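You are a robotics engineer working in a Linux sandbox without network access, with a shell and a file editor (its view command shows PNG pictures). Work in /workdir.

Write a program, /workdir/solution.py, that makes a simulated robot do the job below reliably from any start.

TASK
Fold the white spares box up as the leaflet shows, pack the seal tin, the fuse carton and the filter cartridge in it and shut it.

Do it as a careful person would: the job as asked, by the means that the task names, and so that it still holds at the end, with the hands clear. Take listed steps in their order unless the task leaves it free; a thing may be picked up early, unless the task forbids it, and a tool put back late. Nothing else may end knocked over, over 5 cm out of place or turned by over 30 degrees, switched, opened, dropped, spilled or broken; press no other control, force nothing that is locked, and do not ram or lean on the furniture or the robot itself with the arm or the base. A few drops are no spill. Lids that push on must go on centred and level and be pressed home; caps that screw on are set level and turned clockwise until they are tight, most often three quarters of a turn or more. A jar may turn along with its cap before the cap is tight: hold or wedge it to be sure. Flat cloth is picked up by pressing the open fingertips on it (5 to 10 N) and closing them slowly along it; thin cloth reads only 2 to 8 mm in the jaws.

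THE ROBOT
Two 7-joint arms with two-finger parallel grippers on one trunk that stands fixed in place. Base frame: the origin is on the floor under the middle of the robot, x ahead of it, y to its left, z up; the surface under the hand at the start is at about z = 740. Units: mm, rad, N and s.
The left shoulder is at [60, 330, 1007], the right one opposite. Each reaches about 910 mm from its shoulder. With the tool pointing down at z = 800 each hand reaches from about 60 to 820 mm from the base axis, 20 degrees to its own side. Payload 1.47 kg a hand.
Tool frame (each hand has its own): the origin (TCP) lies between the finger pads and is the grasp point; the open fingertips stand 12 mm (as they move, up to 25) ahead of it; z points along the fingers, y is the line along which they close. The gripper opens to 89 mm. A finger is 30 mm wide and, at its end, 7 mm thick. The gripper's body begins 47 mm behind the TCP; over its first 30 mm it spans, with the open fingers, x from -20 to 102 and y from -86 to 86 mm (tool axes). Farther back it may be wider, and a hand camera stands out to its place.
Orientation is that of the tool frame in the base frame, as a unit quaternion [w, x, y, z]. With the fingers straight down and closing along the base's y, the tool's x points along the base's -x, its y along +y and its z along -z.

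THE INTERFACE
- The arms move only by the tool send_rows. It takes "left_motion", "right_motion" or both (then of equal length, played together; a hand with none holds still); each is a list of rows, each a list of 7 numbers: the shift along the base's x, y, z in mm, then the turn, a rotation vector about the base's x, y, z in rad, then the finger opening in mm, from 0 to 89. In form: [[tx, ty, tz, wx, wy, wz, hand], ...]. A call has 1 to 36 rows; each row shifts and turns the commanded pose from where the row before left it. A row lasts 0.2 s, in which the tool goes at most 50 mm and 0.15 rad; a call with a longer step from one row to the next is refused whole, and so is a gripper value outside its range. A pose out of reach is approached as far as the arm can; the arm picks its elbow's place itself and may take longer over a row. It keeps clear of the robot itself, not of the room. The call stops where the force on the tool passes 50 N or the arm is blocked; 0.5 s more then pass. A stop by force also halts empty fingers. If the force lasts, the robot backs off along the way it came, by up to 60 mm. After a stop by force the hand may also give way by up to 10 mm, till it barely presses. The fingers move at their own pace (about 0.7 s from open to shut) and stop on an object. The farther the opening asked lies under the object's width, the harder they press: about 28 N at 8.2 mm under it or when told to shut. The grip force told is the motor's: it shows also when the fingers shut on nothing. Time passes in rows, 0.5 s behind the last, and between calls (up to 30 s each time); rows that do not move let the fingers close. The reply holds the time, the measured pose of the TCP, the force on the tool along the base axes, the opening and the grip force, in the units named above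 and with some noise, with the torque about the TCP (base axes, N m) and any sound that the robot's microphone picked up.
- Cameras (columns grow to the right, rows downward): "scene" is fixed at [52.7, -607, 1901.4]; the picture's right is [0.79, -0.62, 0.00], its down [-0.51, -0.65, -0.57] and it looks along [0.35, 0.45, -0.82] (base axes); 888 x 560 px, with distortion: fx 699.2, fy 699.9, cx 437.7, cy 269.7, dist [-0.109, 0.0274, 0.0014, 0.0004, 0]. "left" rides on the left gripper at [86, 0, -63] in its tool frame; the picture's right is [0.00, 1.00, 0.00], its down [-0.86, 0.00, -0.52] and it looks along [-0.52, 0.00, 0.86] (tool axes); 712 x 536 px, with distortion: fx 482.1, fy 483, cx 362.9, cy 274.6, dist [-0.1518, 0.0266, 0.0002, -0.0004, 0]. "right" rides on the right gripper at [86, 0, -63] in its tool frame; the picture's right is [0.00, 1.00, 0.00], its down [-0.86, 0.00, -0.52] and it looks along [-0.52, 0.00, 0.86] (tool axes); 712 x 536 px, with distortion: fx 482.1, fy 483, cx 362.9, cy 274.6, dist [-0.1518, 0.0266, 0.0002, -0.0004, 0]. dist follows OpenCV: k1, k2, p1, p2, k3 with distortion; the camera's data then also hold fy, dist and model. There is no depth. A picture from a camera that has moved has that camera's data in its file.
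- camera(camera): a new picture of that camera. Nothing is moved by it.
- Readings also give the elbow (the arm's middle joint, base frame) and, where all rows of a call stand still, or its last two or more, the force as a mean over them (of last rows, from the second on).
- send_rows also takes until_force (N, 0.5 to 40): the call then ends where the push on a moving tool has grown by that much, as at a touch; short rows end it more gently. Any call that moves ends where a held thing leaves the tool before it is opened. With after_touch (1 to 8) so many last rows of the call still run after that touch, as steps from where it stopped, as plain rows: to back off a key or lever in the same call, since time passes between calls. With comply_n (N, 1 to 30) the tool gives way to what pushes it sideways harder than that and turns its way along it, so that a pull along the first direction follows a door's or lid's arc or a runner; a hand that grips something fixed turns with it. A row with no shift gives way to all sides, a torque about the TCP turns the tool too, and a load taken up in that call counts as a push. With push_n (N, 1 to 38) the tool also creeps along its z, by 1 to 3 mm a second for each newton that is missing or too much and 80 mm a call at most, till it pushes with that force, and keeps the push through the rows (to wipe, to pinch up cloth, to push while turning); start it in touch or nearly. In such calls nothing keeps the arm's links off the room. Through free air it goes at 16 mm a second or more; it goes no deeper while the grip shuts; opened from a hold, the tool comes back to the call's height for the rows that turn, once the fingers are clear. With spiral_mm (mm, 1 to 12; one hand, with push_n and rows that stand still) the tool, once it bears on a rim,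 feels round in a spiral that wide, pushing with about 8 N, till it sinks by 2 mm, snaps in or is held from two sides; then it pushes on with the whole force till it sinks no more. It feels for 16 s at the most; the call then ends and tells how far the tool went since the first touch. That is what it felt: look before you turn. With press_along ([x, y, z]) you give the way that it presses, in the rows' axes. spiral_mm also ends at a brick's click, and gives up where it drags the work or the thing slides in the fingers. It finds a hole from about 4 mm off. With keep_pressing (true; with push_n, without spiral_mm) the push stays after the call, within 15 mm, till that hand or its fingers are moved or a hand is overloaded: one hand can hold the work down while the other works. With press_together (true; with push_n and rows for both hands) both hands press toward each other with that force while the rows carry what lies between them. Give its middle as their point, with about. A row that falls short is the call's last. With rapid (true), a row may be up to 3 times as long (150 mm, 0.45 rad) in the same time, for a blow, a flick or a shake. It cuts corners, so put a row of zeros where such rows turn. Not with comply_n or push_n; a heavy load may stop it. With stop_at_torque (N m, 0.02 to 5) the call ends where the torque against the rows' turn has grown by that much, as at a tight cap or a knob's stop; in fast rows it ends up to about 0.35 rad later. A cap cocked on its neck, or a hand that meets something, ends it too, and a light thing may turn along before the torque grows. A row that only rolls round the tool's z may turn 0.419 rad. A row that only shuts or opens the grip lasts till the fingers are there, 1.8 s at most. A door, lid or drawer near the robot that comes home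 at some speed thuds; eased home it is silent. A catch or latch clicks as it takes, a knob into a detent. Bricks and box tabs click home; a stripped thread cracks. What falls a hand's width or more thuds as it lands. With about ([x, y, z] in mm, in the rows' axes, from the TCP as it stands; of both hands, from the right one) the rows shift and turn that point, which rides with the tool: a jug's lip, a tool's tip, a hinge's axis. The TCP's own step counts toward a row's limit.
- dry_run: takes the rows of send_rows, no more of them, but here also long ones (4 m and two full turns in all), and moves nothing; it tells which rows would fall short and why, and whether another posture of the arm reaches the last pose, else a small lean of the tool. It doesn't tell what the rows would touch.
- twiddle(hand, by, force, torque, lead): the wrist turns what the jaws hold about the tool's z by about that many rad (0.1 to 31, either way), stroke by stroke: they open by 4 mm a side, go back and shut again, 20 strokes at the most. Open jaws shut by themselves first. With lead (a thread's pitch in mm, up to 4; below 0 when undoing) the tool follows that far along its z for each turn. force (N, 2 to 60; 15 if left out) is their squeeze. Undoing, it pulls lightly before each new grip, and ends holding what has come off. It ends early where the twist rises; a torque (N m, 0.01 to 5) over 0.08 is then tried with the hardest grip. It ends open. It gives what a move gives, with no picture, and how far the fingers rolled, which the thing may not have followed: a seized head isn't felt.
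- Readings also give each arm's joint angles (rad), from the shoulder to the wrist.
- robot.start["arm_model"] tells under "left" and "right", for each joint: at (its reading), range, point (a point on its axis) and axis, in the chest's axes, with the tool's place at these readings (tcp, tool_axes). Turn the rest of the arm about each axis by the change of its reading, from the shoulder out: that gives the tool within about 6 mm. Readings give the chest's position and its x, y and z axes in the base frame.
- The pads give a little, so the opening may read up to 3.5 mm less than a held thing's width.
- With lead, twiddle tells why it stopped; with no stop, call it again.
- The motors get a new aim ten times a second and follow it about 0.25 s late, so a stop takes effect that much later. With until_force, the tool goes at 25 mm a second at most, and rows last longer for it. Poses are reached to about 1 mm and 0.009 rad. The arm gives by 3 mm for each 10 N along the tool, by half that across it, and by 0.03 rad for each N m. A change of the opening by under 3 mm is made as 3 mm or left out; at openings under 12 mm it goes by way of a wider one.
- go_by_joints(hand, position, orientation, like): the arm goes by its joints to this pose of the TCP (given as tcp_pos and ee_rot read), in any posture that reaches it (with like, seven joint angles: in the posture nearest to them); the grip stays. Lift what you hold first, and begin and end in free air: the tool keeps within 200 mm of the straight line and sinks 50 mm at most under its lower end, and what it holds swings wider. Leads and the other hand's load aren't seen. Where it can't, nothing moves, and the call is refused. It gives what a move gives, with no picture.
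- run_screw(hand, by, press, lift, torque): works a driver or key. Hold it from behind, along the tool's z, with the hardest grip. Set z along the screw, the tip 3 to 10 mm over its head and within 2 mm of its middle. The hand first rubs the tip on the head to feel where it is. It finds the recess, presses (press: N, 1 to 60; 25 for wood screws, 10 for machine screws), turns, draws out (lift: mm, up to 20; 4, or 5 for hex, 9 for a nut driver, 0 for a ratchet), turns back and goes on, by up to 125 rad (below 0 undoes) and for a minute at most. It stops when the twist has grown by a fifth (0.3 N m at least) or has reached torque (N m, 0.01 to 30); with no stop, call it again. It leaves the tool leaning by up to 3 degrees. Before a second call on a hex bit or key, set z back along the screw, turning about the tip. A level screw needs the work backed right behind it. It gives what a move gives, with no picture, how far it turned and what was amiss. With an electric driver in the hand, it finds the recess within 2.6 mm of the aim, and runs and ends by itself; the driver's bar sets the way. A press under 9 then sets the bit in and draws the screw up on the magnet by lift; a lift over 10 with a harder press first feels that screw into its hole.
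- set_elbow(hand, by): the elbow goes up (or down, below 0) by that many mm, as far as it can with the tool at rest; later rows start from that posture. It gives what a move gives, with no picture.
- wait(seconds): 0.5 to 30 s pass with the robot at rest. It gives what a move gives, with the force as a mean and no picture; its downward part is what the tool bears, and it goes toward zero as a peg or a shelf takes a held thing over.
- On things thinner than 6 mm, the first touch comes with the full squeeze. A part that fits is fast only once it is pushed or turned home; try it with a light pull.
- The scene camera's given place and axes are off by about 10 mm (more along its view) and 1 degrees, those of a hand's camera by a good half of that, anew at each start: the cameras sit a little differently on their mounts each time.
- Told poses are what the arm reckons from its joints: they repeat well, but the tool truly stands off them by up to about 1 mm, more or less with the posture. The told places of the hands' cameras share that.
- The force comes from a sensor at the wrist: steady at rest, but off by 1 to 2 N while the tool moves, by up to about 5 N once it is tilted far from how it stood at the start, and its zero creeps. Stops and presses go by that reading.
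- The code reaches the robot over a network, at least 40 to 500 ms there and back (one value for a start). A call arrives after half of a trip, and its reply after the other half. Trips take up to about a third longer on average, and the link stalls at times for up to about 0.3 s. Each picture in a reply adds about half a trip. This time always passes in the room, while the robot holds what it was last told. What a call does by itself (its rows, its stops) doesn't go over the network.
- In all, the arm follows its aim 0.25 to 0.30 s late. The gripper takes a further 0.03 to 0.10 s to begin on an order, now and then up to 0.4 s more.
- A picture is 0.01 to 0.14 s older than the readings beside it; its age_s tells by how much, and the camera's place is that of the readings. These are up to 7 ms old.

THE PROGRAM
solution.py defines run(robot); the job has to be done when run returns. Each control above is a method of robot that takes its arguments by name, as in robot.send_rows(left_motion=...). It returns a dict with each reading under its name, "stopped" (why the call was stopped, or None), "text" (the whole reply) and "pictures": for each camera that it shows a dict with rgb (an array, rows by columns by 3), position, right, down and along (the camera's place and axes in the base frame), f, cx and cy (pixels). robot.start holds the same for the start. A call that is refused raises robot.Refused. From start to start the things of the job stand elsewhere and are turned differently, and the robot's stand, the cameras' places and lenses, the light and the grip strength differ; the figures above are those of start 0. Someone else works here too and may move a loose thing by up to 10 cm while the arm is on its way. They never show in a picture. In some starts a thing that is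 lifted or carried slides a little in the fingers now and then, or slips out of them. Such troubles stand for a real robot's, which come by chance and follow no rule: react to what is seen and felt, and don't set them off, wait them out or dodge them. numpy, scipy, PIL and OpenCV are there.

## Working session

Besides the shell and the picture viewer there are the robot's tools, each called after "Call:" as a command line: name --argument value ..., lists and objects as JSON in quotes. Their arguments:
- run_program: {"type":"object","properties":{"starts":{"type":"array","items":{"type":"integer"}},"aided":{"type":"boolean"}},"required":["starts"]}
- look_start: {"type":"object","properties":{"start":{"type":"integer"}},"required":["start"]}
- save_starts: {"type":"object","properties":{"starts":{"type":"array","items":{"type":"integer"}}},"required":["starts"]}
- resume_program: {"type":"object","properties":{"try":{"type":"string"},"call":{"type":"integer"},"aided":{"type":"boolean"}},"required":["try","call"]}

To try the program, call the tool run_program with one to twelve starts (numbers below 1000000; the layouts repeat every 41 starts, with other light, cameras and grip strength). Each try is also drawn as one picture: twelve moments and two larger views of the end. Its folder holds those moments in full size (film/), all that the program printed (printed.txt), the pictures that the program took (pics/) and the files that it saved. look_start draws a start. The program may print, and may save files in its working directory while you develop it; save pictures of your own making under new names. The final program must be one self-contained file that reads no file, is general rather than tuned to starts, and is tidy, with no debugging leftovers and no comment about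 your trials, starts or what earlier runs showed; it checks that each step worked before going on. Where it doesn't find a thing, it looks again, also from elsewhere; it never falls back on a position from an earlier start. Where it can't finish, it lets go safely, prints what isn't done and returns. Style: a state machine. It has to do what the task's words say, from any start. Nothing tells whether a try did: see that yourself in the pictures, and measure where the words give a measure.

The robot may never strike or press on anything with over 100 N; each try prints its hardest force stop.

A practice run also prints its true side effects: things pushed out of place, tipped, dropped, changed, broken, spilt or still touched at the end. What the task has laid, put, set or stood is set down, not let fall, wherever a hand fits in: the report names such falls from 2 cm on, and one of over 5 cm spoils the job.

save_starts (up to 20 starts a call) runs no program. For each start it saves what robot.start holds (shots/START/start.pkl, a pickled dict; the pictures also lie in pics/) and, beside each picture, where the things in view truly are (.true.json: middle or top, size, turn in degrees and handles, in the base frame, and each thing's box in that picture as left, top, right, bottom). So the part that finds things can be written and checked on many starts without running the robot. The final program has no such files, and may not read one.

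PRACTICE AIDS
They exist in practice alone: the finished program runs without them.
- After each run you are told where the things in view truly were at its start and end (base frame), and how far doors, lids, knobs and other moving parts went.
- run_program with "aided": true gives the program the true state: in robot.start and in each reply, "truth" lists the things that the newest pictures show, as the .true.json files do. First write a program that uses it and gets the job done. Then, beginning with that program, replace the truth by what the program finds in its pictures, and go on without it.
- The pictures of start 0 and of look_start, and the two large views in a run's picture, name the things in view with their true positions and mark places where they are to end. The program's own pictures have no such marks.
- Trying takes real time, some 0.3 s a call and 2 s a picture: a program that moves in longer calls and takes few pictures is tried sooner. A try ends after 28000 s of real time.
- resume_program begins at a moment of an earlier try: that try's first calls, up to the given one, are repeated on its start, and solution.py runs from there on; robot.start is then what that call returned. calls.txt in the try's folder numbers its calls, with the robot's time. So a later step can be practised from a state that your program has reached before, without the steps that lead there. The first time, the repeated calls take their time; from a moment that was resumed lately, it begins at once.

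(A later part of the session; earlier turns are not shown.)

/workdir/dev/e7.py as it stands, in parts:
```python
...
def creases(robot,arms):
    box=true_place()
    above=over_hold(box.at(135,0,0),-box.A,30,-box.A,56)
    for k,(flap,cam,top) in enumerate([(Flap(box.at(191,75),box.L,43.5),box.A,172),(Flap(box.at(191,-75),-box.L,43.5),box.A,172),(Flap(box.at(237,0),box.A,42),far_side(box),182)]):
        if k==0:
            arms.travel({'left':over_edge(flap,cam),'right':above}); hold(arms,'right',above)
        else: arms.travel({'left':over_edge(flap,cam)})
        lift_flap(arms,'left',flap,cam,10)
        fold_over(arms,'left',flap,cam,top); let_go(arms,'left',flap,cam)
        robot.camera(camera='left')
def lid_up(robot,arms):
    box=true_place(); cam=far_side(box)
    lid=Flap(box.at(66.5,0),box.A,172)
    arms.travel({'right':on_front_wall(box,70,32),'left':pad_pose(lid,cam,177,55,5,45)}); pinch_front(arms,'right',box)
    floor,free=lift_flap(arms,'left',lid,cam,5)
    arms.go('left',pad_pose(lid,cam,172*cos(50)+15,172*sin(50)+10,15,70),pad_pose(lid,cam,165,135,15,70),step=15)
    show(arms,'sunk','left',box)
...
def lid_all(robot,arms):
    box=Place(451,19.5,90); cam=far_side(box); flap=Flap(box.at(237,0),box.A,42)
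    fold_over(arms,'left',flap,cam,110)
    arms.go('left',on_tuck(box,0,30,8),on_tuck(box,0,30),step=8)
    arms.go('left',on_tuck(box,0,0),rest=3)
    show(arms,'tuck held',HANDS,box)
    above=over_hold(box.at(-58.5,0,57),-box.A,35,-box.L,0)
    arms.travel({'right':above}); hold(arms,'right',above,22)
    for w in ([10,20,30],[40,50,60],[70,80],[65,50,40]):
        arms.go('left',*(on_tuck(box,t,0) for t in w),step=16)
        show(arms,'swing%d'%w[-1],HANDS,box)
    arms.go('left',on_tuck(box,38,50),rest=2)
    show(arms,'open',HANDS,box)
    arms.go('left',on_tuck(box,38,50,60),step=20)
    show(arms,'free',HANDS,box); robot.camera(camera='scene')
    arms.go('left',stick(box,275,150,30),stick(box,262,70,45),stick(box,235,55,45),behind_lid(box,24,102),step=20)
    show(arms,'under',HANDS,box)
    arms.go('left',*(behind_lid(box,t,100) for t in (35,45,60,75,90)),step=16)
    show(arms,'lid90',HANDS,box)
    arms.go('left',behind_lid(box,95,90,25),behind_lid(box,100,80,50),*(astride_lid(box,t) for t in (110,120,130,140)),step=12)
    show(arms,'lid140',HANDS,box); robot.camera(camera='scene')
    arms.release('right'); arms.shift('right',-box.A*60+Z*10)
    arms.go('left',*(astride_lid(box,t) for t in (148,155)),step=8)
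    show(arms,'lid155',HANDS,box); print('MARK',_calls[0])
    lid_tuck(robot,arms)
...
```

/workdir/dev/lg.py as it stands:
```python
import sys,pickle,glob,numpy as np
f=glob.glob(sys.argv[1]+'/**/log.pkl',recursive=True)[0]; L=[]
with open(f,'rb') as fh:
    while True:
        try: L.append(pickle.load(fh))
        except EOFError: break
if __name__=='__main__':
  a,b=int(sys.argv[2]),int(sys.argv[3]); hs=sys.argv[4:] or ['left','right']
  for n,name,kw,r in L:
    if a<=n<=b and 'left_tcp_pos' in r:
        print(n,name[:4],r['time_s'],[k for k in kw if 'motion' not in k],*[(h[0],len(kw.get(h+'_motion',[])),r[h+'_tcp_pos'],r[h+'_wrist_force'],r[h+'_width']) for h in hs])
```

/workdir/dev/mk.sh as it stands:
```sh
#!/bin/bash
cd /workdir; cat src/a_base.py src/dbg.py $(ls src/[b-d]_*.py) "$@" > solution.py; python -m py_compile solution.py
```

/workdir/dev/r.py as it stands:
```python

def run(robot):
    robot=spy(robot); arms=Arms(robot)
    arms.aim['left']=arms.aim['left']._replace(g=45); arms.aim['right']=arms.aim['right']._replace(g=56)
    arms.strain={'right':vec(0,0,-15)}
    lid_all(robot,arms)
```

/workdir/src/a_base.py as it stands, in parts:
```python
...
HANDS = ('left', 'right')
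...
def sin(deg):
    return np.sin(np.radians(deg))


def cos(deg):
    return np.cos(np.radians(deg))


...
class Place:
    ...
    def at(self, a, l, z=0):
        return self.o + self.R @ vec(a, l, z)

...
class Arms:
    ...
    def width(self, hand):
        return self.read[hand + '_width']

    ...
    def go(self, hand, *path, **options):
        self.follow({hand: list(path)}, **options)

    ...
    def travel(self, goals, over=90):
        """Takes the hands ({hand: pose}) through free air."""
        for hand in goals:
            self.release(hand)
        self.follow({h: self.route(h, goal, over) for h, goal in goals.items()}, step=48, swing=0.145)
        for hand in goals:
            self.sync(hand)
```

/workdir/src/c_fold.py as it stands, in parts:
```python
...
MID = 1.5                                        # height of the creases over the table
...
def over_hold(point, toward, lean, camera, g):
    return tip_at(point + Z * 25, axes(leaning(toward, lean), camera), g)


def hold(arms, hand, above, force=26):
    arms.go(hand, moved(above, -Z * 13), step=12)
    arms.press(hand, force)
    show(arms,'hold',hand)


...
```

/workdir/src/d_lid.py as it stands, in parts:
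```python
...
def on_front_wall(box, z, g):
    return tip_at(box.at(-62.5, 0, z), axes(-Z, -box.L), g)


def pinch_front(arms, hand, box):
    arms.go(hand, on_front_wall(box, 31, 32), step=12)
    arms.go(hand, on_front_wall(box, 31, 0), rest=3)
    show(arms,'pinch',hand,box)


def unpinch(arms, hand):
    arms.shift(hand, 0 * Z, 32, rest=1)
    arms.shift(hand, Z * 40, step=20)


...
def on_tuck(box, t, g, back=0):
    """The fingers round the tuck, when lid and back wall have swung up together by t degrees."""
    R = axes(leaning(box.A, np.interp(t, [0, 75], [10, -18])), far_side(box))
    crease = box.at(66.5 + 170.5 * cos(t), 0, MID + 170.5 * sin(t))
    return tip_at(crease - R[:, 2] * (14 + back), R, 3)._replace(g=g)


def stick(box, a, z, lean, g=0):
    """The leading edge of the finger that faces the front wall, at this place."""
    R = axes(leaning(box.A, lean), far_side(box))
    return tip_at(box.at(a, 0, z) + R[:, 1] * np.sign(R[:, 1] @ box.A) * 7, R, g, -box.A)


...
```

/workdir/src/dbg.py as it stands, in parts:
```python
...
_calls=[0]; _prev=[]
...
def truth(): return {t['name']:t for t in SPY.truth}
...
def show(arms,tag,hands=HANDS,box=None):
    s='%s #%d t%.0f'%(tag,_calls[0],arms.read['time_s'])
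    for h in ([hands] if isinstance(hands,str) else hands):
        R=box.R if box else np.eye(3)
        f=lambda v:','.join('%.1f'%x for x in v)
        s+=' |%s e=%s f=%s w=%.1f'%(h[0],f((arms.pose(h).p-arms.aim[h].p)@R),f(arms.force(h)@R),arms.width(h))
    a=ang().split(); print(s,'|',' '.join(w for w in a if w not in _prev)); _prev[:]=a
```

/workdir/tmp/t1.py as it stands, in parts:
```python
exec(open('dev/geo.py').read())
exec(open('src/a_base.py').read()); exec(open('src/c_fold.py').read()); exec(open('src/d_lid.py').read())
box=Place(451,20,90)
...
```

```bash
cd /workdir; head -12 runs/038_start0/printed.txt | cut -c1-200; python dev/lg.py runs/038_start0 1 11
```

```text
sunk #1 t399 |l e=-0.3,-2.5,-1.5 f=0.2,5.0,1.7 w=45.6 | IW=92 LBE=79 LLW=91 LS=91 LF=2 RBE=82 RLW=91 RS=91 @451,19,90
over #2 t402 |l e=0.9,-4.7,-0.2 f=2.8,-0.3,2.7 w=31.2 | LF=119 @452,15,90
tuck held #4 t411 |l e=-4.7,-1.1,-0.1 f=0.0,-1.0,5.0 w=33.1 |r e=-4.2,-1.6,-0.5 f=-7.2,2.7,27.1 w=58.9 | LF=98
   STOP 5 stopped in row 2 (right hand): the held thing left the tool; the commanded pose is now the
hold #9 t421 |r e=0.0,0.0,0.0 f=-0.2,2.1,4.4 w=0.0 | FW=89 LF=79 RFE=90 WT=87 @452,2,90
   STOP 10 stopped in row 3 (left hand): the held thing left the tool; the commanded pose is now the 
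swing30 #11 t423 |l e=-0.2,0.0,0.0 f=-1.0,0.3,0.0 w=30.8 |r e=-0.3,0.4,-15.8 f=1.6,-0.7,3.4 w=0.0 | FW=90 LBE=79 LF=61 @452,-9,89
swing60 #12 t426 |l e=-0.6,-0.2,-0.4 f=-1.1,0.7,-0.2 w=30.8 |r e=-0.7,0.8,-16.2 f=1.4,-0.2,3.1 w=0.0 | @452,-10,89
swing80 #13 t427 |l e=-0.4,0.2,-0.2 f=-1.0,0.8,-0.4 w=30.8 |r e=-0.8,0.8,-16.6 f=0.9,-0.5,0.7 w=0.0 | FW=89 RLW=91
swing40 #14 t430 |l e=0.2,-0.1,0.3 f=-1.1,0.3,0.3 w=30.8 |r e=-0.8,0.7,-16.6 f=0.3,-0.5,0.6 w=0.0 | LF=61
open #15 t431 |l e=-0.3,0.0,0.1 f=-1.1,0.5,0.0 w=50.3 |r e=-0.8,0.7,-16.6 f=0.3,-0.3,0.7 w=0.0 | 
free #16 t433 |l e=0.1,0.3,-0.1 f=-1.1,0.7,-0.3 w=50.3 |r e=-0.7,0.7,-16.6 f=0.2,-0.3,0.6 w=0.0 | 
1 send 398.6 [] ('l', 5, [450.7, 283.9, 768.9], [0.2, 5.0, 1.7], 45.6) ('r', 0, [450.5, 144.3, 768.2], [-2.5, -2.2, 26.5], 58.1)
2 send 401.9 [] ('l', 12, [451.9, 238.6, 797.6], [2.8, -0.3, 2.7], 31.2) ('r', 0, [452.0, 140.0, 767.7], [-3.1, -7.8, 27.4], 58.9)
3 send 404.1 [] ('l', 4, [452.1, 258.8, 779.4], [1.3, -0.1, 3.9], 33.5) ('r', 0, [452.0, 140.0, 767.7], [-3.0, -7.7, 27.3], 58.9)
4 send 410.6 [] ('l', 4, [452.1, 258.5, 779.5], [1.0, 0.0, 5.0], 33.1) ('r', 0, [452.1, 140.1, 767.7], [-2.7, -7.2, 27.1], 58.9)
5 send 412.4 [] ('l', 0, [451.9, 258.9, 779.7], [0.2, 0.0, 1.8], 33.1) ('r', 2, [445.8, 139.8, 771.7], [0.3, 0.1, 0.4], 55.4)
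6 send 413.7 [] ('l', 0, [451.9, 258.9, 780.3], [0.0, 0.2, 2.6], 33.1) ('r', 2, [450.5, 144.0, 791.1], [0.4, 0.2, 0.6], 55.4)
7 send 417.6 [] ('l', 0, [452.4, 258.7, 781.1], [-1.0, -0.1, 4.8], 30.8) ('r', 15, [450.5, -52.8, 842.1], [0.4, 0.3, 0.6], 0.0)
8 send 418.8 [] ('l', 0, [452.4, 258.7, 781.1], [-0.9, -0.3, 4.4], 30.8) ('r', 2, [451.2, -53.1, 829.0], [0.2, 0.4, 0.5], 0.0)
9 send 420.6 ['push_n', 'keep_pressing', 'press_along'] ('l', 0, [452.4, 258.7, 781.1], [-0.9, -0.2, 4.3], 30.8) ('r', 4, [451.5, -51.8, 808.0], [-0.2, 2.1, 4.4], 0.0)
10 send 421.8 [] ('l', 6, [451.7, 251.9, 813.9], [0.1, -1.1, 0.5], 30.8) ('r', 0, [451.4, -51.9, 793.4], [-0.3, 2.5, 5.1], 0.0)
11 send 423.4 [] ('l', 4, [451.0, 232.6, 865.5], [-0.3, -1.0, 0.0], 30.8) ('r', 0, [451.1, -52.1, 792.2], [0.7, 1.6, 3.4], 0.0)
```

```bash
cd /workdir; ls runs/038_start0/film runs/038_start0/pics; python - <<'E'
import sys; sys.argv=['','runs/038_start0']
exec(open('dev/lg.py').read().split("if __name__")[0])
for n,name,kw,r in L[:5]:
    print(n,{k:(np.round(v,1).tolist() if 'motion' in k else v) for k,v in kw.items()}, r['left_gripper_force'],r['left_width'],r['left_moment'])
E
```

```text
runs/038_start0/film:
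00_249s.png
01_262s.png
02_296s.png
03_311s.png
04_348s.png
05_367s.png
06_411s.png
07_433s.png
08_444s.png
09_468s.png
10_492s.png
11_492s.png

runs/038_start0/pics:
252_scene.json
252_scene.png
256_scene.json
256_scene.png
261_right.json
261_right.png
262_left.json
262_left.png
270_right.json
270_right.png
277_scene.json
277_scene.png
282_scene.json
282_scene.png
283_left.json
283_left.png
1 {'left_motion': [[-0.6, 4.5, 5.7, 0.0, 0.0, -0.0, 45.0], [0.0, 5.3, -4.8, 0.0, -0.0, -0.0, 45.0], [0.0, 5.3, -4.8, 0.0, -0.0, -0.0, 45.0], [0.0, -1.0, -13.2, -0.0, 0.0, 0.0, 45.0], [0.0, -1.0, -13.2, 0.0, 0.0, 0.0, 45.0]]} 3.1 45.6 [0.3, 0.01, -0.01]
2 {'left_motion': [[0.0, -4.1, 0.0, 0.0, 0.0, 0.0, 45.0], [0.0, -4.1, 0.0, 0.0, 0.0, 0.0, 45.0], [0.0, -1.6, 0.1, 0.0, 0.0, 0.0, 45.0], [0.0, -2.9, 6.3, 0.0, 0.0, 0.0, 45.0], [0.0, -4.1, 5.7, 0.0, 0.0, 0.0, 45.0], [0.0, -4.7, 5.4, -0.0, 0.0, 0.0, 45.0], [0.0, -5.5, 4.5, -0.0, 0.0, -0.0, 45.0], [0.0, -6.2, 3.4, -0.0, 0.0, 0.0, 45.0], [0.0, -5.2, 1.8, -0.0, 0.0, -0.0, 45.0], [0.0, -4.0, 1.4, -0.0, 0.0, -0.0, 45.0], [0.0, -0.2, 0.0, -0.0, 0.0, -0.0, 37.2], [0.0, -0.3, -1.2, -0.0, 0.0, 0.0, 29.5]]} 0.1 31.2 [0.1, 0.06, -0.06]
3 {'left_motion': [[0.0, 7.1, -3.4, 0.1, -0.0, -0.0, 29.7], [0.0, 7.1, -3.4, 0.1, -0.0, -0.0, 29.8], [0.0, 7.1, -3.4, 0.1, -0.0, -0.0, 30.0], [0.0, -1.4, -7.9, -0.0, 0.0, 0.0, 30.0]]} 1.1 33.5 [0.1, 0.01, 0.05]
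4 {'left_motion': [[0.0, 0.0, 0.0, 0.0, 0.0, 0.0, 0.0], [0.0, 0.0, 0.0, 0.0, 0.0, 0.0, 0.0], [0.0, 0.0, 0.0, 0.0, 0.0, 0.0, 0.0], [0.0, 0.0, 0.0, 0.0, 0.0, 0.0, 0.0]]} 13.3 33.1 [0.08, 0.13, -0.01]
5 {'right_motion': [[0.0, 0.0, 11.5, 0.0, 0.0, 0.0, 56.0], [0.0, 0.0, 11.5, 0.0, 0.0, 0.0, 56.0]]} 13.9 33.1 [0.12, 0.09, -0.02]
```

View /workdir/runs/038_start0/film.png

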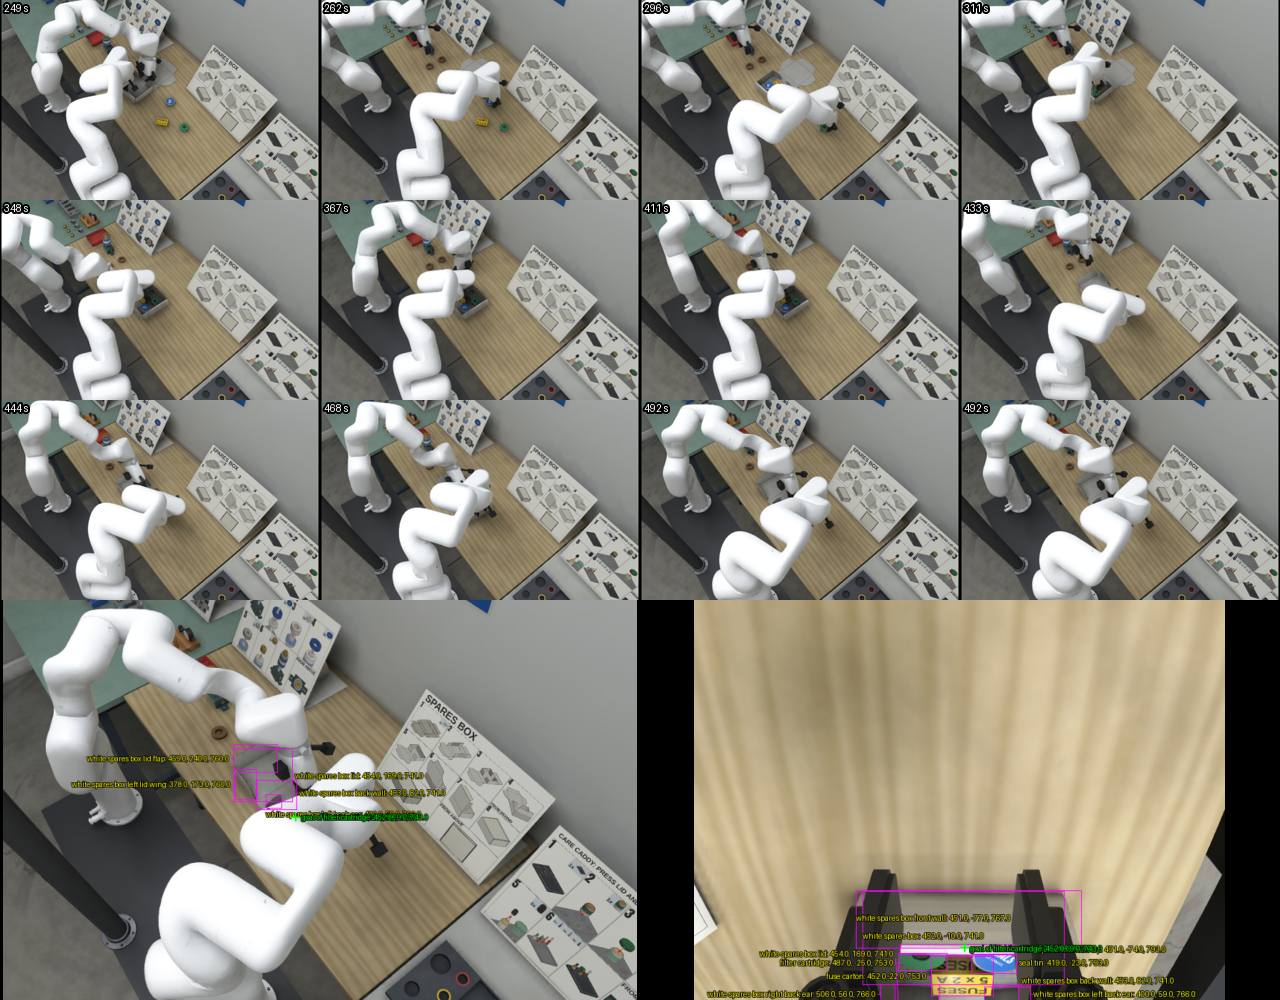

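```bash
cd /workdir; python - <<'E'
from PIL import Image
im=Image.open('runs/038_start0/film/06_411s.png'); print(im.size)
im.crop((280,130,460,280)).resize((1080,900),Image.LANCZOS).save('tmp/a.png')
E
```

```text
(640, 400)
```

View /workdir/tmp/a.png

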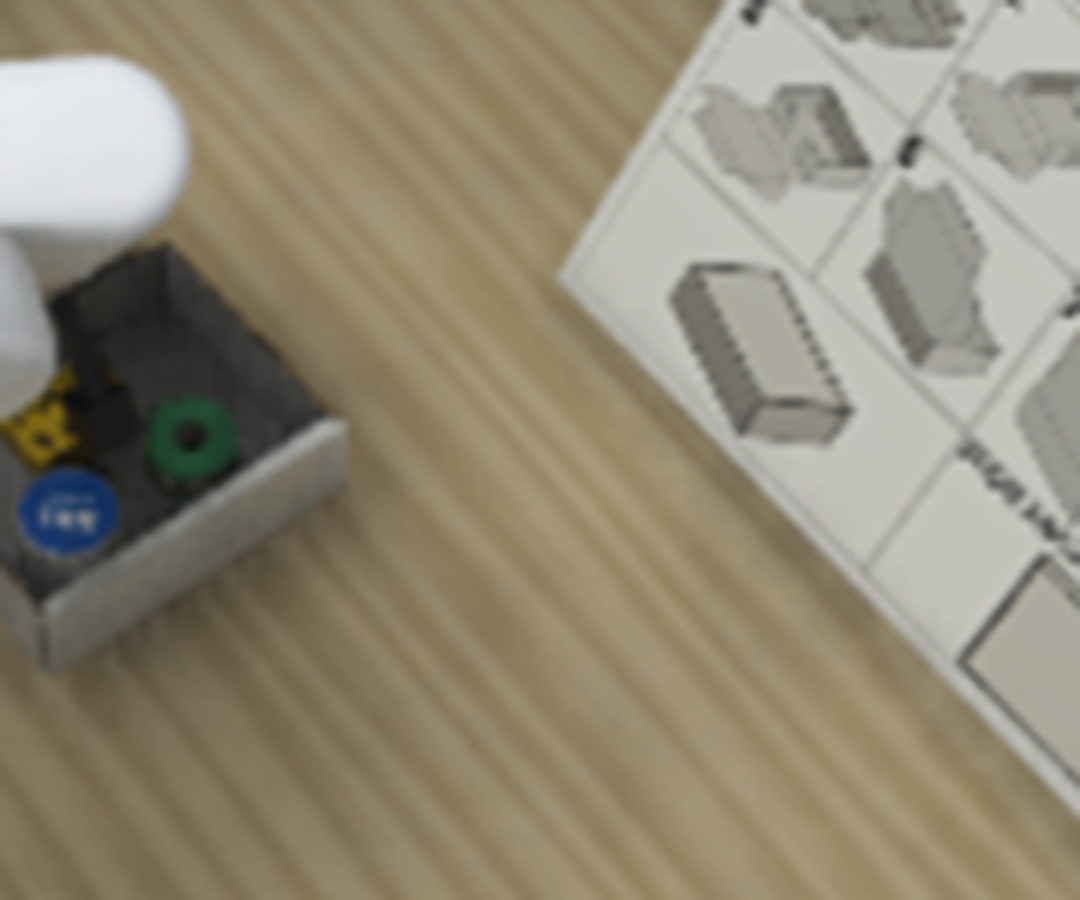

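```bash
cd /workdir; python - <<'E'
s=open('dev/e7.py').read()
s=s.replace("""    arms.go('left',on_tuck(box,0,30,8),on_tuck(box,0,30),step=8)
    arms.go('left',on_tuck(box,0,0),rest=3)
    show(arms,'tuck held',HANDS,box)
""","""    robot.camera(camera='left')
    arms.go('left',on_tuck(box,0,45,8),on_tuck(box,0,45),step=8)
    show(arms,'tuck round',HANDS,box); robot.camera(camera='left')
    arms.go('left',on_tuck(box,0,0),rest=2)
    show(arms,'tuck held',HANDS,box); robot.camera(camera='left')
    if arms.width('left')>8: return
""")
open('dev/e7.py','w').write(s)
E
dev/mk.sh dev/e7.py dev/r.py
```

```text
(no output)
```

Call:
resume_program --try "031_start0" --call 184 --aided true

```text
start 0: the program ran to its end; ended at 491 s after 51 calls; force stops 0; side effects: spares box lid is still touched; spares box flap is still touched; picture: runs/039_start0/film.png
truly, at the start (base frame, mm): white spares box middle [449.0, 150.0, 741.0], turned -84.0 degrees; seal tin middle [550.0, -46.0, 750.0], turned 47.0 degrees; white spares box inside top [450.0, 151.0, 743.0], turned -84.0 degrees; fuse carton middle [438.0, -118.0, 750.0], turned -50.0 degrees; filter cartridge middle [510.0, -211.0, 750.0], turned -146.0 degrees; white spares box front wall middle [357.0, 141.0, 741.0], turned to -0.0 degrees (shut 90.0, open 0.0); white spares box left side middle [438.0, 257.0, 741.0], turned to -0.0 degrees (shut 90.0, open 0.0); white spares box back wall middle [540.0, 160.0, 741.0], turned to -0.0 degrees (shut 90.0, open 0.0); white spares box wall top middle [328.0, 138.0, 741.0], turned to -0.0 degrees (shut 90.0, open 0.0); white spares box right side middle [460.0, 44.0, 741.0], turned to -0.0 degrees (shut 90.0, open 0.0); white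 spares box left front ear middle [346.0, 247.0, 741.0], turned to -0.0 degrees (shut 90.0, open 0.0); white spares box inner wall middle [300.0, 135.0, 741.0], turned to -0.0 degrees (shut 90.0, open 0.0); white spares box right front ear middle [368.0, 35.0, 741.0], turned to -0.0 degrees (shut 90.0, open 0.0); white spares box left back ear middle [529.0, 266.0, 741.0], turned to 0.0 degrees (shut 90.0, open 0.0); white spares box right back ear middle [551.0, 53.0, 741.0], turned to 0.0 degrees (shut 90.0, open 0.0); white spares box lid middle [627.0, 169.0, 741.0], turned to -0.0 degrees (shut 90.0, open 0.0)
truly, at the end (base frame, mm): white spares box middle [449.0, -128.0, 761.0], turned 0.0 degrees; seal tin middle [414.0, -163.0, 762.0], turned 132.0 degrees; white spares box inside top [449.0, -127.0, 763.0], turned 0.0 degrees; fuse carton middle [447.0, -119.0, 776.0], turned 10.0 degrees; filter cartridge middle [484.0, -151.0, 766.0], turned -54.0 degrees; white spares box lid flap middle [449.0, -9.0, 931.0], turned to 75.5 degrees (shut 90.0, open 0.0); white spares box lid middle [449.0, -4.0, 861.0], turned to 53.6 degrees (shut 90.0, open 0.0); white spares box wall top middle [449.0, -204.0, 791.0], turned to 89.4 degrees (shut 90.0, open 0.0); white spares box right lid wing middle [526.0, -22.0, 869.0], turned to 90.6 degrees (shut 90.0, open 0.0); white spares box left lid wing middle [372.0, -22.0, 869.0], turned to 90.7 degrees (shut 90.0, open 0.0); white spares box inner wall middle [449.0, -193.0, 768.0], turned to 89.8 degrees (shut 90.0, open 0.0); white spares box front wall middle [449.0, -200.0, 766.0], turned to 89.4 degrees (shut 90.0, open 0.0); white spares box right front ear middle [501.0, -196.0, 767.0], turned to 89.6 degrees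 (shut 90.0, open 0.0); white spares box left front ear middle [396.0, -197.0, 767.0], turned to 89.6 degrees (shut 90.0, open 0.0); white spares box right side middle [531.0, -136.0, 786.0], turned to 89.6 degrees (shut 90.0, open 0.0); white spares box back wall middle [449.0, -41.0, 791.0], turned to 6.3 degrees (shut 90.0, open 0.0)
truly, parts that move: white spares box front wall turns from 90 (shut) to 0 (open) degrees: -0 at the start, -0 to 90.6 on the way, 89.4 at the end; white spares box left side turns from 90 (shut) to 0 (open) degrees: -0 at the start, -0 to 91.3 on the way, 89.2 at the end; white spares box back wall turns from 90 (shut) to 0 (open) degrees: -0 at the start, -0.2 to 22.2 on the way, 6.3 at the end; white spares box wall top turns from 90 (shut) to 0 (open) degrees: -0 at the start, -0 to 89.4 on the way, 89.4 at the end; white spares box right side turns from 90 (shut) to 0 (open) degrees: -0 at the start, -0 to 91.3 on the way, 89.6 at the end; white spares box left front ear turns from 90 (shut) to 0 (open) degrees: -0 at the start, -0 to 89.6 on the way, 89.6 at the end; white spares box inner wall turns from 90 (shut) to 0 (open) degrees: -0 at the start, -0 to 89.8 on the way, 89.8 at the end; white spares box right front ear turns from 90 (shut) to 0 (open) degrees: -0 at the start, -0 to 89.6 on the way, 89.6 at the end
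,91 TILT9
swing40 #18 t430 |l e=0.3,0.1,0.8 f=-2.0,0.8,-0.9 w=3.1 |r e=-0.6,-0.1,-0.2 f=-1.6,-0.4,21.1 w=0.0 | BW=11 FW=90 LBE=80 lid=34 LF=47 RBE=82 @451,18,90 TILT3
open #19 t431 |l e=0.4,0.1,0.6 f=-0.9,0.4,0.0 w=49.9 |r e=1.0,-0.1,-0.2 f=1.2,-1.1,21.0 w=0.0 | BW=6 lid=27 TILT1
free #20 t432 |l e=-0.1,0.3,0.4 f=-0.8,0.6,-0.6 w=49.9 |r e=1.1,0.0,-0.2 f=1.3,-1.4,20.7 w=0.0 | 
under #22 t437 |l e=0.3,0.8,0.1 f=-0.8,-0.9,0.5 w=0.0 |r e=1.3,0.0,-0.3 f=1.2,-0.6,23.0 w=0.0 | 
lid90 #23 t441 |l e=-0.3,0.3,0.4 f=-0.4,-1.3,1.3 w=0.0 |r e=0.9,-0.1,-0.4 f=0.5,-0.3,21.7 w=0.0 | BW=18 lid=84
lid140 #24 t444 |l e=1.6,-1.5,2.6 f=1.6,-1.3,5.1 w=75.3 |r e=1.8,-0.1,-0.1 f=1.3,-0.2,22.2 w=0.0 | LBE=116 LLW=94 lid=104 LF=76 RBE=118 RLW=95
lid155 #28 t449 |l e=-1.0,-1.8,8.0 f=-0.9,0.2,12.9 w=76.4 |r e=0.0,-0.2,1.0 f=0.4,-0.2,0.6 w=0.0 | LBE=122 LLW=106 lid=110 LF=83 RBE=127 RLW=103 @450,16,90
MARK 28
push(-90, 70) #32 t455 |l e=0.2,-1.7,3.4 f=-0.6,-1.1,7.7 w=76.0 |r e=0.3,0.4,-0.2 f=0.7,-0.7,0.6 w=40.6 | FW=89 IW=90 LBE=123 LS=89 LF=90 RBE=128 RFE=90 RLW=104 WT=89
push(-82, 70) #33 t456 |l e=0.3,-1.7,3.2 f=-0.4,-1.3,7.0 w=76.0 |r e=0.0,0.0,-0.1 f=0.4,-0.7,0.7 w=40.6 | 
push(-77, 66) #34 t458 |l e=0.2,-1.7,3.2 f=-0.5,-1.3,7.1 w=76.0 |r e=0.3,0.2,-0.6 f=0.3,-0.6,0.8 w=40.6 | 
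push(-73, 62) #35 t459 |l e=0.2,-1.6,3.1 f=-0.5,-1.2,7.2 w=76.0 |r e=0.1,0.5,0.4 f=0.3,-0.5,1.0 w=40.6 | 
push(-66, 57) #36 t460 |l e=0.2,-1.6,3.1 f=-0.6,-1.3,6.9 w=76.0 |r e=0.2,0.7,0.2 f=0.5,-0.3,0.8 w=40.6 | 
push(-60, 57) #37 t462 |l e=0.2,-1.6,3.1 f=-0.6,-1.3,7.0 w=76.0 |r e=0.4,0.0,0.0 f=0.6,-0.5,0.6 w=40.6 | 
push(-52, 57) #38 t463 |l e=0.2,-1.6,3.1 f=-0.5,-1.3,7.0 w=76.0 |r e=0.4,-0.2,0.1 f=0.3,-0.3,0.7 w=40.6 | 
lid160 None #40 t465 |l e=-0.6,-1.7,5.5 f=-0.9,-1.0,11.1 w=76.0 |r e=0.0,-0.2,0.0 f=0.2,-0.4,0.7 w=40.6 | lid=112 LF=94 RBE=130 RLW=105
lid165 None #41 t466 |l e=-2.2,-1.8,6.8 f=-3.4,-0.7,12.9 w=75.3 |r e=-0.1,-0.2,0.0 f=0.3,-0.3,0.7 w=40.6 | lid=114 LF=99 RBE=134 RLW=107
off #42 t468 |l e=-1.7,-1.8,5.7 f=-2.9,-0.7,11.7 w=74.5 |r e=-0.2,0.3,0.0 f=0.5,-0.3,0.7 w=40.6 | lid=115 LF=101
MARK 42
left off #44 t471 |l e=-0.3,0.3,0.7 f=-0.3,-0.7,1.1 w=74.9 |r e=0.2,0.2,-0.1 f=0.5,-0.5,0.8 w=40.6 | BW=6 lid=86 LF=110 RBE=82 RLW=91 @448,-16,90
pressed z106.7 #47 t476 |l e=-0.4,-0.5,0.0 f=-0.5,0.1,1.9 w=42.5 | lid=76 LF=76 @449,-137,90
off #48 t478 |l e=0.0,-0.6,0.1 f=-1.4,0.1,-0.3 w=42.5 | BW=6 lid=53 @449,-128,90 TILT17
off #51 t489 |l e=-0.1,-0.5,-0.1 f=-1.3,0.1,-0.1 w=42.5 | LFE=90 LLW=91 lid=54
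```

```bash
cd /workdir; head -12 runs/039_start0/printed.txt | cut -c1-220; ls runs/039_start0/pics | grep png
```

```text
sunk #1 t401 |l e=0.1,-0.2,-0.1 f=0.1,-0.8,0.2 w=44.5 | LBE=79 LLW=91 LS=91 LF=19 RBE=82 RLW=91 RS=91 @451,19,90
over #2 t404 |l e=0.5,1.9,-0.2 f=0.2,2.9,0.1 w=29.6 | LF=111
tuck round #4 t406 |l e=0.4,0.8,-0.2 f=-0.9,-0.0,0.1 w=45.6 |r e=0.0,-0.1,0.0 f=-1.8,2.2,26.0 w=58.1 | LF=57
tuck held #6 t409 |l e=3.3,-0.2,-0.3 f=4.5,-1.6,0.1 w=2.7 |r e=0.1,-0.2,0.0 f=-2.5,2.7,26.7 w=58.1 | LF=80
   STOP 8 stopped in row 2 (right hand): the held thing left the tool; the commanded pose is now the
hold #14 t421 |r e=0.0,0.0,0.0 f=1.9,0.5,19.6 w=0.0 | FW=90 WT=89 @451,16,90
swing30 #15 t423 |l e=1.2,0.0,0.8 f=2.1,0.4,0.2 w=3.1 |r e=-1.1,0.1,-0.2 f=-1.4,0.3,22.1 w=0.0 | BW=15 LBE=80 LS=90 lid=16 LF=59 RS=90 TILT2
swing60 #16 t425 |l e=1.2,0.4,0.2 f=0.3,-0.3,-1.0 w=3.1 |r e=-3.5,-0.1,-0.6 f=-5.3,0.6,22.4 w=0.0 | BW=20 LS=89 lid=44 LF=33 RBE=83 TILT5
swing80 #17 t427 |l e=0.4,0.3,0.3 f=0.4,-0.9,-2.0 w=3.1 |r e=-5.1,-0.4,-1.0 f=-8.6,1.4,22.7 w=0.0 | BW=22 FW=91 LBE=81 lid=64 LF=13 @451,17,91 TILT9
swing40 #18 t430 |l e=0.3,0.1,0.8 f=-2.0,0.8,-0.9 w=3.1 |r e=-0.6,-0.1,-0.2 f=-1.6,-0.4,21.1 w=0.0 | BW=11 FW=90 LBE=80 lid=34 LF=47 RBE=82 @451,18,90 TILT3
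open #19 t431 |l e=0.4,0.1,0.6 f=-0.9,0.4,0.0 w=49.9 |r e=1.0,-0.1,-0.2 f=1.2,-1.1,21.0 w=0.0 | BW=6 lid=27 TILT1
free #20 t432 |l e=-0.1,0.3,0.4 f=-0.8,0.6,-0.6 w=49.9 |r e=1.1,0.0,-0.2 f=1.3,-1.4,20.7 w=0.0 | 
238_left.png
240_left.png
242_left.png
257_scene.png
261_scene.png
266_right.png
267_left.png
275_right.png
282_scene.png
287_scene.png
288_left.png
```

```bash
cd /workdir; python - <<'E'
s=open('dev/e7.py').read()
a=s.index("    above=over_hold(box.at(-58.5,0,57),-box.A,35"); b=s.index("    arms.go('left',stick(box,275,150,30)")
s=s[:a]+"""    above=over_hold(box.at(67,0,50),-box.A,30,-box.A,66)
    arms.travel({'right':above},over=75); hold(arms,'right',above,13)
    for w in ([10,20,30],[40,50,60],[72],[60,45,35]):
        arms.go('left',*(on_tuck(box,t,0) for t in w),step=16)
        show(arms,'swing%d'%w[-1],HANDS,box)
    arms.go('left',on_tuck(box,30,50),rest=2)
    show(arms,'open',HANDS,box)
    arms.go('left',on_tuck(box,30,50,60),step=20)
    show(arms,'free',HANDS,box); robot.camera(camera='scene')
    above=over_hold(box.at(-58.5,0,57),-box.A,35,-box.L,0)
    arms.travel({'right':above}); hold(arms,'right',above,22); print('MARK',_calls[0])
"""+s[b:]
open('dev/e7.py','w').write(s)
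s=open('src/d_lid.py').read()
s=s.replace("[0, 75], [10, -18]","[0, 72], [10, -8]").replace("crease = box.at(66.5 + 170.5 * cos(t), 0, MID + 170.5 * sin(t))","r = np.interp(t, [0, 20], [170.5, 173])\n    crease = box.at(66.5 + r * cos(t), 0, MID + r * sin(t))")
open('src/d_lid.py','w').write(s)
E
dev/mk.sh dev/e7.py dev/r.py
```

```text
(no output)
```

Call:
resume_program --try "031_start0" --call 184 --aided true

```text
start 0: the program ran to its end; ended at 499 s after 54 calls; force stops 0; side effects: none; picture: runs/040_start0/film.png
truly, at the start (base frame, mm): white spares box middle [449.0, 150.0, 741.0], turned -84.0 degrees; seal tin middle [550.0, -46.0, 750.0], turned 47.0 degrees; white spares box inside top [450.0, 151.0, 743.0], turned -84.0 degrees; fuse carton middle [438.0, -118.0, 750.0], turned -50.0 degrees; filter cartridge middle [510.0, -211.0, 750.0], turned -146.0 degrees; white spares box front wall middle [357.0, 141.0, 741.0], turned to -0.0 degrees (shut 90.0, open 0.0); white spares box left side middle [438.0, 257.0, 741.0], turned to -0.0 degrees (shut 90.0, open 0.0); white spares box back wall middle [540.0, 160.0, 741.0], turned to -0.0 degrees (shut 90.0, open 0.0); white spares box wall top middle [328.0, 138.0, 741.0], turned to -0.0 degrees (shut 90.0, open 0.0); white spares box right side middle [460.0, 44.0, 741.0], turned to -0.0 degrees (shut 90.0, open 0.0); white spares box left front ear middle [346.0, 247.0, 741.0], turned to -0.0 degrees (shut 90.0, open 0.0); white spares box inner wall middle [300.0, 135.0, 741.0], turned to -0.0 degrees (shut 90.0, open 0.0); white spares box right front ear middle [368.0, 35.0, 741.0], turned to -0.0 degrees (shut 90.0, open 0.0); white spares box left back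 ear middle [529.0, 266.0, 741.0], turned to 0.0 degrees (shut 90.0, open 0.0); white spares box right back ear middle [551.0, 53.0, 741.0], turned to 0.0 degrees (shut 90.0, open 0.0); white spares box lid middle [627.0, 169.0, 741.0], turned to -0.0 degrees (shut 90.0, open 0.0)
truly, at the end (base frame, mm): white spares box middle [451.0, 19.0, 742.0], turned 0.0 degrees; seal tin middle [419.0, 5.0, 753.0], turned 137.0 degrees; white spares box inside top [452.0, 20.0, 743.0], turned 0.0 degrees; fuse carton middle [451.0, 51.0, 753.0], turned 0.0 degrees; filter cartridge middle [487.0, 3.0, 753.0], turned -56.0 degrees; white spares box wall top middle [451.0, -45.0, 793.0], turned to 89.4 degrees (shut 90.0, open 0.0); white spares box inner wall middle [451.0, -41.0, 767.0], turned to 89.8 degrees (shut 90.0, open 0.0); white spares box front wall middle [451.0, -48.0, 767.0], turned to 89.4 degrees (shut 90.0, open 0.0); white spares box right front ear middle [504.0, -45.0, 767.0], turned to 89.6 degrees (shut 90.0, open 0.0); white spares box left side middle [370.0, 19.0, 767.0], turned to 89.2 degrees (shut 90.0, open 0.0); white spares box right side middle [533.0, 18.0, 767.0], turned to 89.2 degrees (shut 90.0, open 0.0); white spares box right back ear middle [508.0, 94.0, 767.0], turned to 64.3 degrees (shut 90.0, open 0.0); white spares box left back ear middle [395.0, 95.0, 767.0], turned to 62.5 degrees (shut 90.0, open 0.0); white spares box back wall middle [452.0, 111.0, 742.0], turned to -0.0 degrees (shut 90.0, open 0.0); white spares box left lid wing middle [375.0, 172.0, 799.0], turned to 90.7 degrees (shut 90.0, open 0.0); white spares box lid middle [452.0, 182.0, 782.0], turned to 41.6 degrees (shut 90.0, open 0.0)
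truly, parts that move: white spares box front wall turns from 90 (shut) to 0 (open) degrees: -0 at the start, -0 to 90.5 on the way, 89.4 at the end; white spares box left side turns from 90 (shut) to 0 (open) degrees: -0 at the start, -0 to 91.3 on the way, 89.2 at the end; white spares box back wall turns from 90 (shut) to 0 (open) degrees: -0 at the start, -0.1 to 7.3 on the way, -0 at the end; white spares box wall top turns from 90 (shut) to 0 (open) degrees: -0 at the start, -0 to 89.4 on the way, 89.4 at the end; white spares box right side turns from 90 (shut) to 0 (open) degrees: -0 at the start, -0 to 91.3 on the way, 89.2 at the end; white spares box left front ear turns from 90 (shut) to 0 (open) degrees: -0 at the start, -0 to -0 on the way, -0 at the end; white spares box inner wall turns from 90 (shut) to 0 (open) degrees: -0 at the start, -0 to 89.8 on the way, 89.8 at the end; white spares box right front ear turns from 90 (shut) to 0 (open) degrees: -0 at the start, -0 to 89.6 on the way, 89.6 at the end
66.7 | LBE=62 lid=56 LF=24 @451,19,90 TILT8
swing72 #15 t424 |l e=1.0,-0.5,-2.8 f=0.1,-1.0,-6.9 w=3.1 |r e=0.1,-0.1,-10.6 f=-2.6,1.9,10.4 w=64.7 | LBE=63 lid=70 LF=10 @451,21,90 TILT10
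swing35 #16 t426 |l e=0.1,0.0,-1.2 f=-1.6,0.2,-0.5 w=2.7 |r e=-0.2,0.5,-15.6 f=0.6,-0.3,0.9 w=65.5 | BW=3 LBE=62 lid=38 LF=44 RBE=64 @450,22,90 TILT3
open #17 t428 |l e=0.6,0.2,-0.1 f=-1.0,0.3,0.1 w=50.3 |r e=-0.5,0.5,-15.7 f=0.1,-0.2,1.2 w=65.5 | lid=31 @450,19,90
free #18 t429 |l e=0.9,0.1,0.3 f=-1.1,0.2,0.1 w=50.3 |r e=-0.4,0.5,-15.7 f=0.1,-0.1,1.5 w=65.5 | 
hold #24 t439 |r e=0.0,0.0,0.0 f=-0.9,0.4,19.4 w=0.0 | FW=90 lid=30 WT=88 @451,20,90
MARK 24
under #25 t442 |l e=6.9,-1.0,2.8 f=9.6,0.5,7.1 w=0.0 |r e=-0.3,-0.1,-0.3 f=-0.5,2.1,21.1 w=0.0 | lid=34 WT=89 @452,19,90
lid90 #26 t446 |l e=0.3,0.0,0.4 f=-0.3,-0.6,0.6 w=0.0 |r e=-0.4,-0.2,-0.4 f=-0.6,1.4,20.9 w=0.0 | BW=6 LBE=62 lid=91 LF=48
lid140 #27 t450 |l e=0.3,0.3,0.1 f=-1.0,-0.8,0.4 w=69.8 |r e=-0.3,-0.3,-0.4 f=-0.9,1.2,21.2 w=0.0 | lid=42 LF=64
lid155 #31 t454 |l e=0.4,0.0,-0.7 f=-0.7,-0.8,0.5 w=69.8 |r e=0.0,-0.4,0.6 f=0.5,-0.4,0.5 w=0.0 | @451,19,90
MARK 31
push(-90, 70) #35 t460 |l e=0.7,0.0,-0.5 f=-0.6,-0.9,0.5 w=69.8 |r e=0.2,0.3,0.2 f=0.2,-0.4,0.9 w=40.2 | FW=89 IW=90 LS=89 RFE=90 WT=89
push(-82, 70) #36 t462 |l e=0.6,0.0,-0.5 f=-0.8,-0.7,0.6 w=69.8 |r e=1.1,0.3,-0.1 f=0.4,-0.3,0.7 w=40.2 | 
push(-77, 66) #37 t463 |l e=0.6,0.0,-0.5 f=-0.8,-0.9,0.5 w=69.8 |r e=1.1,0.3,0.4 f=0.3,-0.4,1.0 w=40.2 | 
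push(-73, 62) #38 t464 |l e=0.6,0.0,-0.5 f=-0.8,-0.7,0.6 w=69.8 |r e=0.2,0.5,0.1 f=0.2,-0.5,0.6 w=40.2 | 
push(-66, 57) #39 t466 |l e=0.6,0.0,-0.5 f=-0.9,-0.7,0.5 w=69.8 |r e=0.6,-0.2,-0.1 f=0.3,-0.3,0.8 w=40.2 | 
push(-60, 57) #40 t467 |l e=0.6,0.0,-0.5 f=-0.8,-0.7,0.5 w=69.8 |r e=0.5,0.5,-0.2 f=0.1,-0.7,0.7 w=40.2 | 
push(-52, 57) #41 t468 |l e=0.6,0.0,-0.5 f=-0.8,-0.7,0.6 w=69.8 |r e=0.7,0.6,-0.1 f=0.4,-0.5,0.7 w=40.2 | 
lid160 None #43 t470 |l e=0.5,0.1,-0.5 f=-1.0,-0.8,0.8 w=69.8 |r e=0.4,0.5,-0.2 f=0.4,-0.4,0.6 w=40.2 | 
lid165 None #44 t471 |l e=0.7,0.2,-0.3 f=-0.8,-0.8,0.6 w=69.8 |r e=0.4,0.5,-0.2 f=0.4,-0.4,0.6 w=40.2 | 
off #45 t473 |l e=0.7,0.1,-0.1 f=-0.9,-0.8,0.6 w=69.8 |r e=0.1,0.0,-0.1 f=0.4,-0.5,0.7 w=40.2 | 
MARK 45
left off #47 t477 |l e=0.9,0.3,-0.8 f=-1.2,-0.6,0.4 w=69.8 |r e=0.5,0.0,-0.1 f=0.5,-0.5,0.6 w=40.2 | 
pressed z46.2 #50 t484 |l e=-0.3,0.1,0.1 f=-1.3,-0.0,0.4 w=0.0 | 
off #51 t487 |l e=-1.4,-0.4,0.2 f=-1.0,0.2,0.4 w=0.0 | RLW=91
off #54 t498 |l e=-1.3,-0.4,0.1 f=-1.0,0.2,0.3 w=0.0 | lid=42
```

```bash
cd /workdir; head -11 runs/040_start0/printed.txt | cut -c1-220; python dev/lg.py runs/040_start0 7 14 right
```

```text
sunk #1 t401 |l e=0.1,-0.2,-0.1 f=0.1,-0.8,0.2 w=44.5 | LBE=79 LLW=91 LS=91 LF=19 RBE=82 RLW=91 RS=91 @451,19,90
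over #2 t404 |l e=0.5,1.9,-0.2 f=0.2,2.9,0.1 w=29.6 | LF=111
tuck round #4 t406 |l e=0.4,0.8,-0.8 f=-0.9,-0.1,0.2 w=45.6 |r e=0.0,-0.1,0.0 f=-1.8,2.2,25.9 w=58.1 | LF=57
tuck held #6 t409 |l e=3.4,-0.3,-0.3 f=4.2,1.1,0.1 w=2.7 |r e=0.0,-0.2,0.0 f=-1.7,2.1,25.9 w=58.1 | LF=80
   STOP 8 stopped in row 2 (right hand): the held thing left the tool; the commanded pose is now the
hold #12 t417 |r e=0.0,0.0,0.0 f=0.4,0.3,2.4 w=66.7 | FW=90 LBE=71 RBE=67 WT=87 @450,16,90
swing30 #13 t419 |l e=1.2,-0.1,0.3 f=1.5,0.4,0.1 w=2.7 |r e=-1.3,0.4,-16.2 f=-2.1,-0.6,1.0 w=66.7 | BW=7 FW=89 LBE=63 LS=89 lid=21 LF=55 RBE=62 RS=89 @451,17,90 TILT5
swing60 #14 t421 |l e=0.2,0.0,-0.7 f=-0.1,0.5,-1.1 w=2.7 |r e=0.2,0.6,-14.9 f=-0.5,-0.4,2.5 w=66.7 | LBE=62 lid=56 LF=24 @451,19,90 TILT8
swing72 #15 t424 |l e=1.0,-0.5,-2.8 f=0.1,-1.0,-6.9 w=3.1 |r e=0.1,-0.1,-10.6 f=-2.6,1.9,10.4 w=64.7 | LBE=63 lid=70 LF=10 @451,21,90 TILT10
swing35 #16 t426 |l e=0.1,0.0,-1.2 f=-1.6,0.2,-0.5 w=2.7 |r e=-0.2,0.5,-15.6 f=0.6,-0.3,0.9 w=65.5 | BW=3 LBE=62 lid=38 LF=44 RBE=64 @450,22,90 TILT3
open #17 t428 |l e=0.6,0.2,-0.1 f=-1.0,0.3,0.1 w=50.3 |r e=-0.5,0.5,-15.7 f=0.1,-0.2,1.2 w=65.5 | lid=31 @450,19,90
8 send 410.4 [] ('r', 2, [445.5, 139.2, 770.6], [0.4, 0.0, 0.6], 55.4)
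9 send 411.6 [] ('r', 2, [450.2, 144.4, 791.7], [0.2, 0.1, 0.4], 55.4)
10 send 414.3 [] ('r', 6, [451.1, 76.9, 831.4], [0.2, 0.2, 0.4], 66.7)
11 send 415.6 [] ('r', 2, [450.9, 77.1, 819.0], [0.5, 0.0, 0.6], 66.7)
12 send 417.2 ['push_n', 'keep_pressing', 'press_along'] ('r', 4, [451.6, 76.8, 799.9], [0.4, 0.3, 2.4], 66.7)
13 send 419.3 [] ('r', 0, [451.2, 75.5, 783.7], [0.6, -2.1, 1.0], 66.7)
14 send 421.4 [] ('r', 0, [451.0, 77.0, 785.0], [0.4, -0.5, 2.5], 66.7)
```

```bash
cd /workdir; python - <<'E'
s=open('dev/e7.py').read()
s=s.replace("""    above=over_hold(box.at(67,0,50),-box.A,30,-box.A,66)
    arms.travel({'right':above},over=75); hold(arms,'right',above,13)
""","""    arms.travel({'right':on_front_wall(box,70,32)},over=75); pinch_front(arms,'right',box)
""")
s=s.replace("""    show(arms,'free',HANDS,box); robot.camera(camera='scene')
    above=over_hold(box.at(-58.5,0,57),-box.A,35""","""    show(arms,'free',HANDS,box); robot.camera(camera='scene')
    if truth()['white spares box back wall']['now']<15: return
    unpinch(arms,'right')
    above=over_hold(box.at(-58.5,0,57),-box.A,35""")
open('dev/e7.py','w').write(s)
s=open('src/d_lid.py').read()
s=s.replace("[170.5, 173]","[173.5, 175]")
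open('src/d_lid.py','w').write(s)
E
dev/mk.sh dev/e7.py dev/r.py
```

```text
(no output)
```

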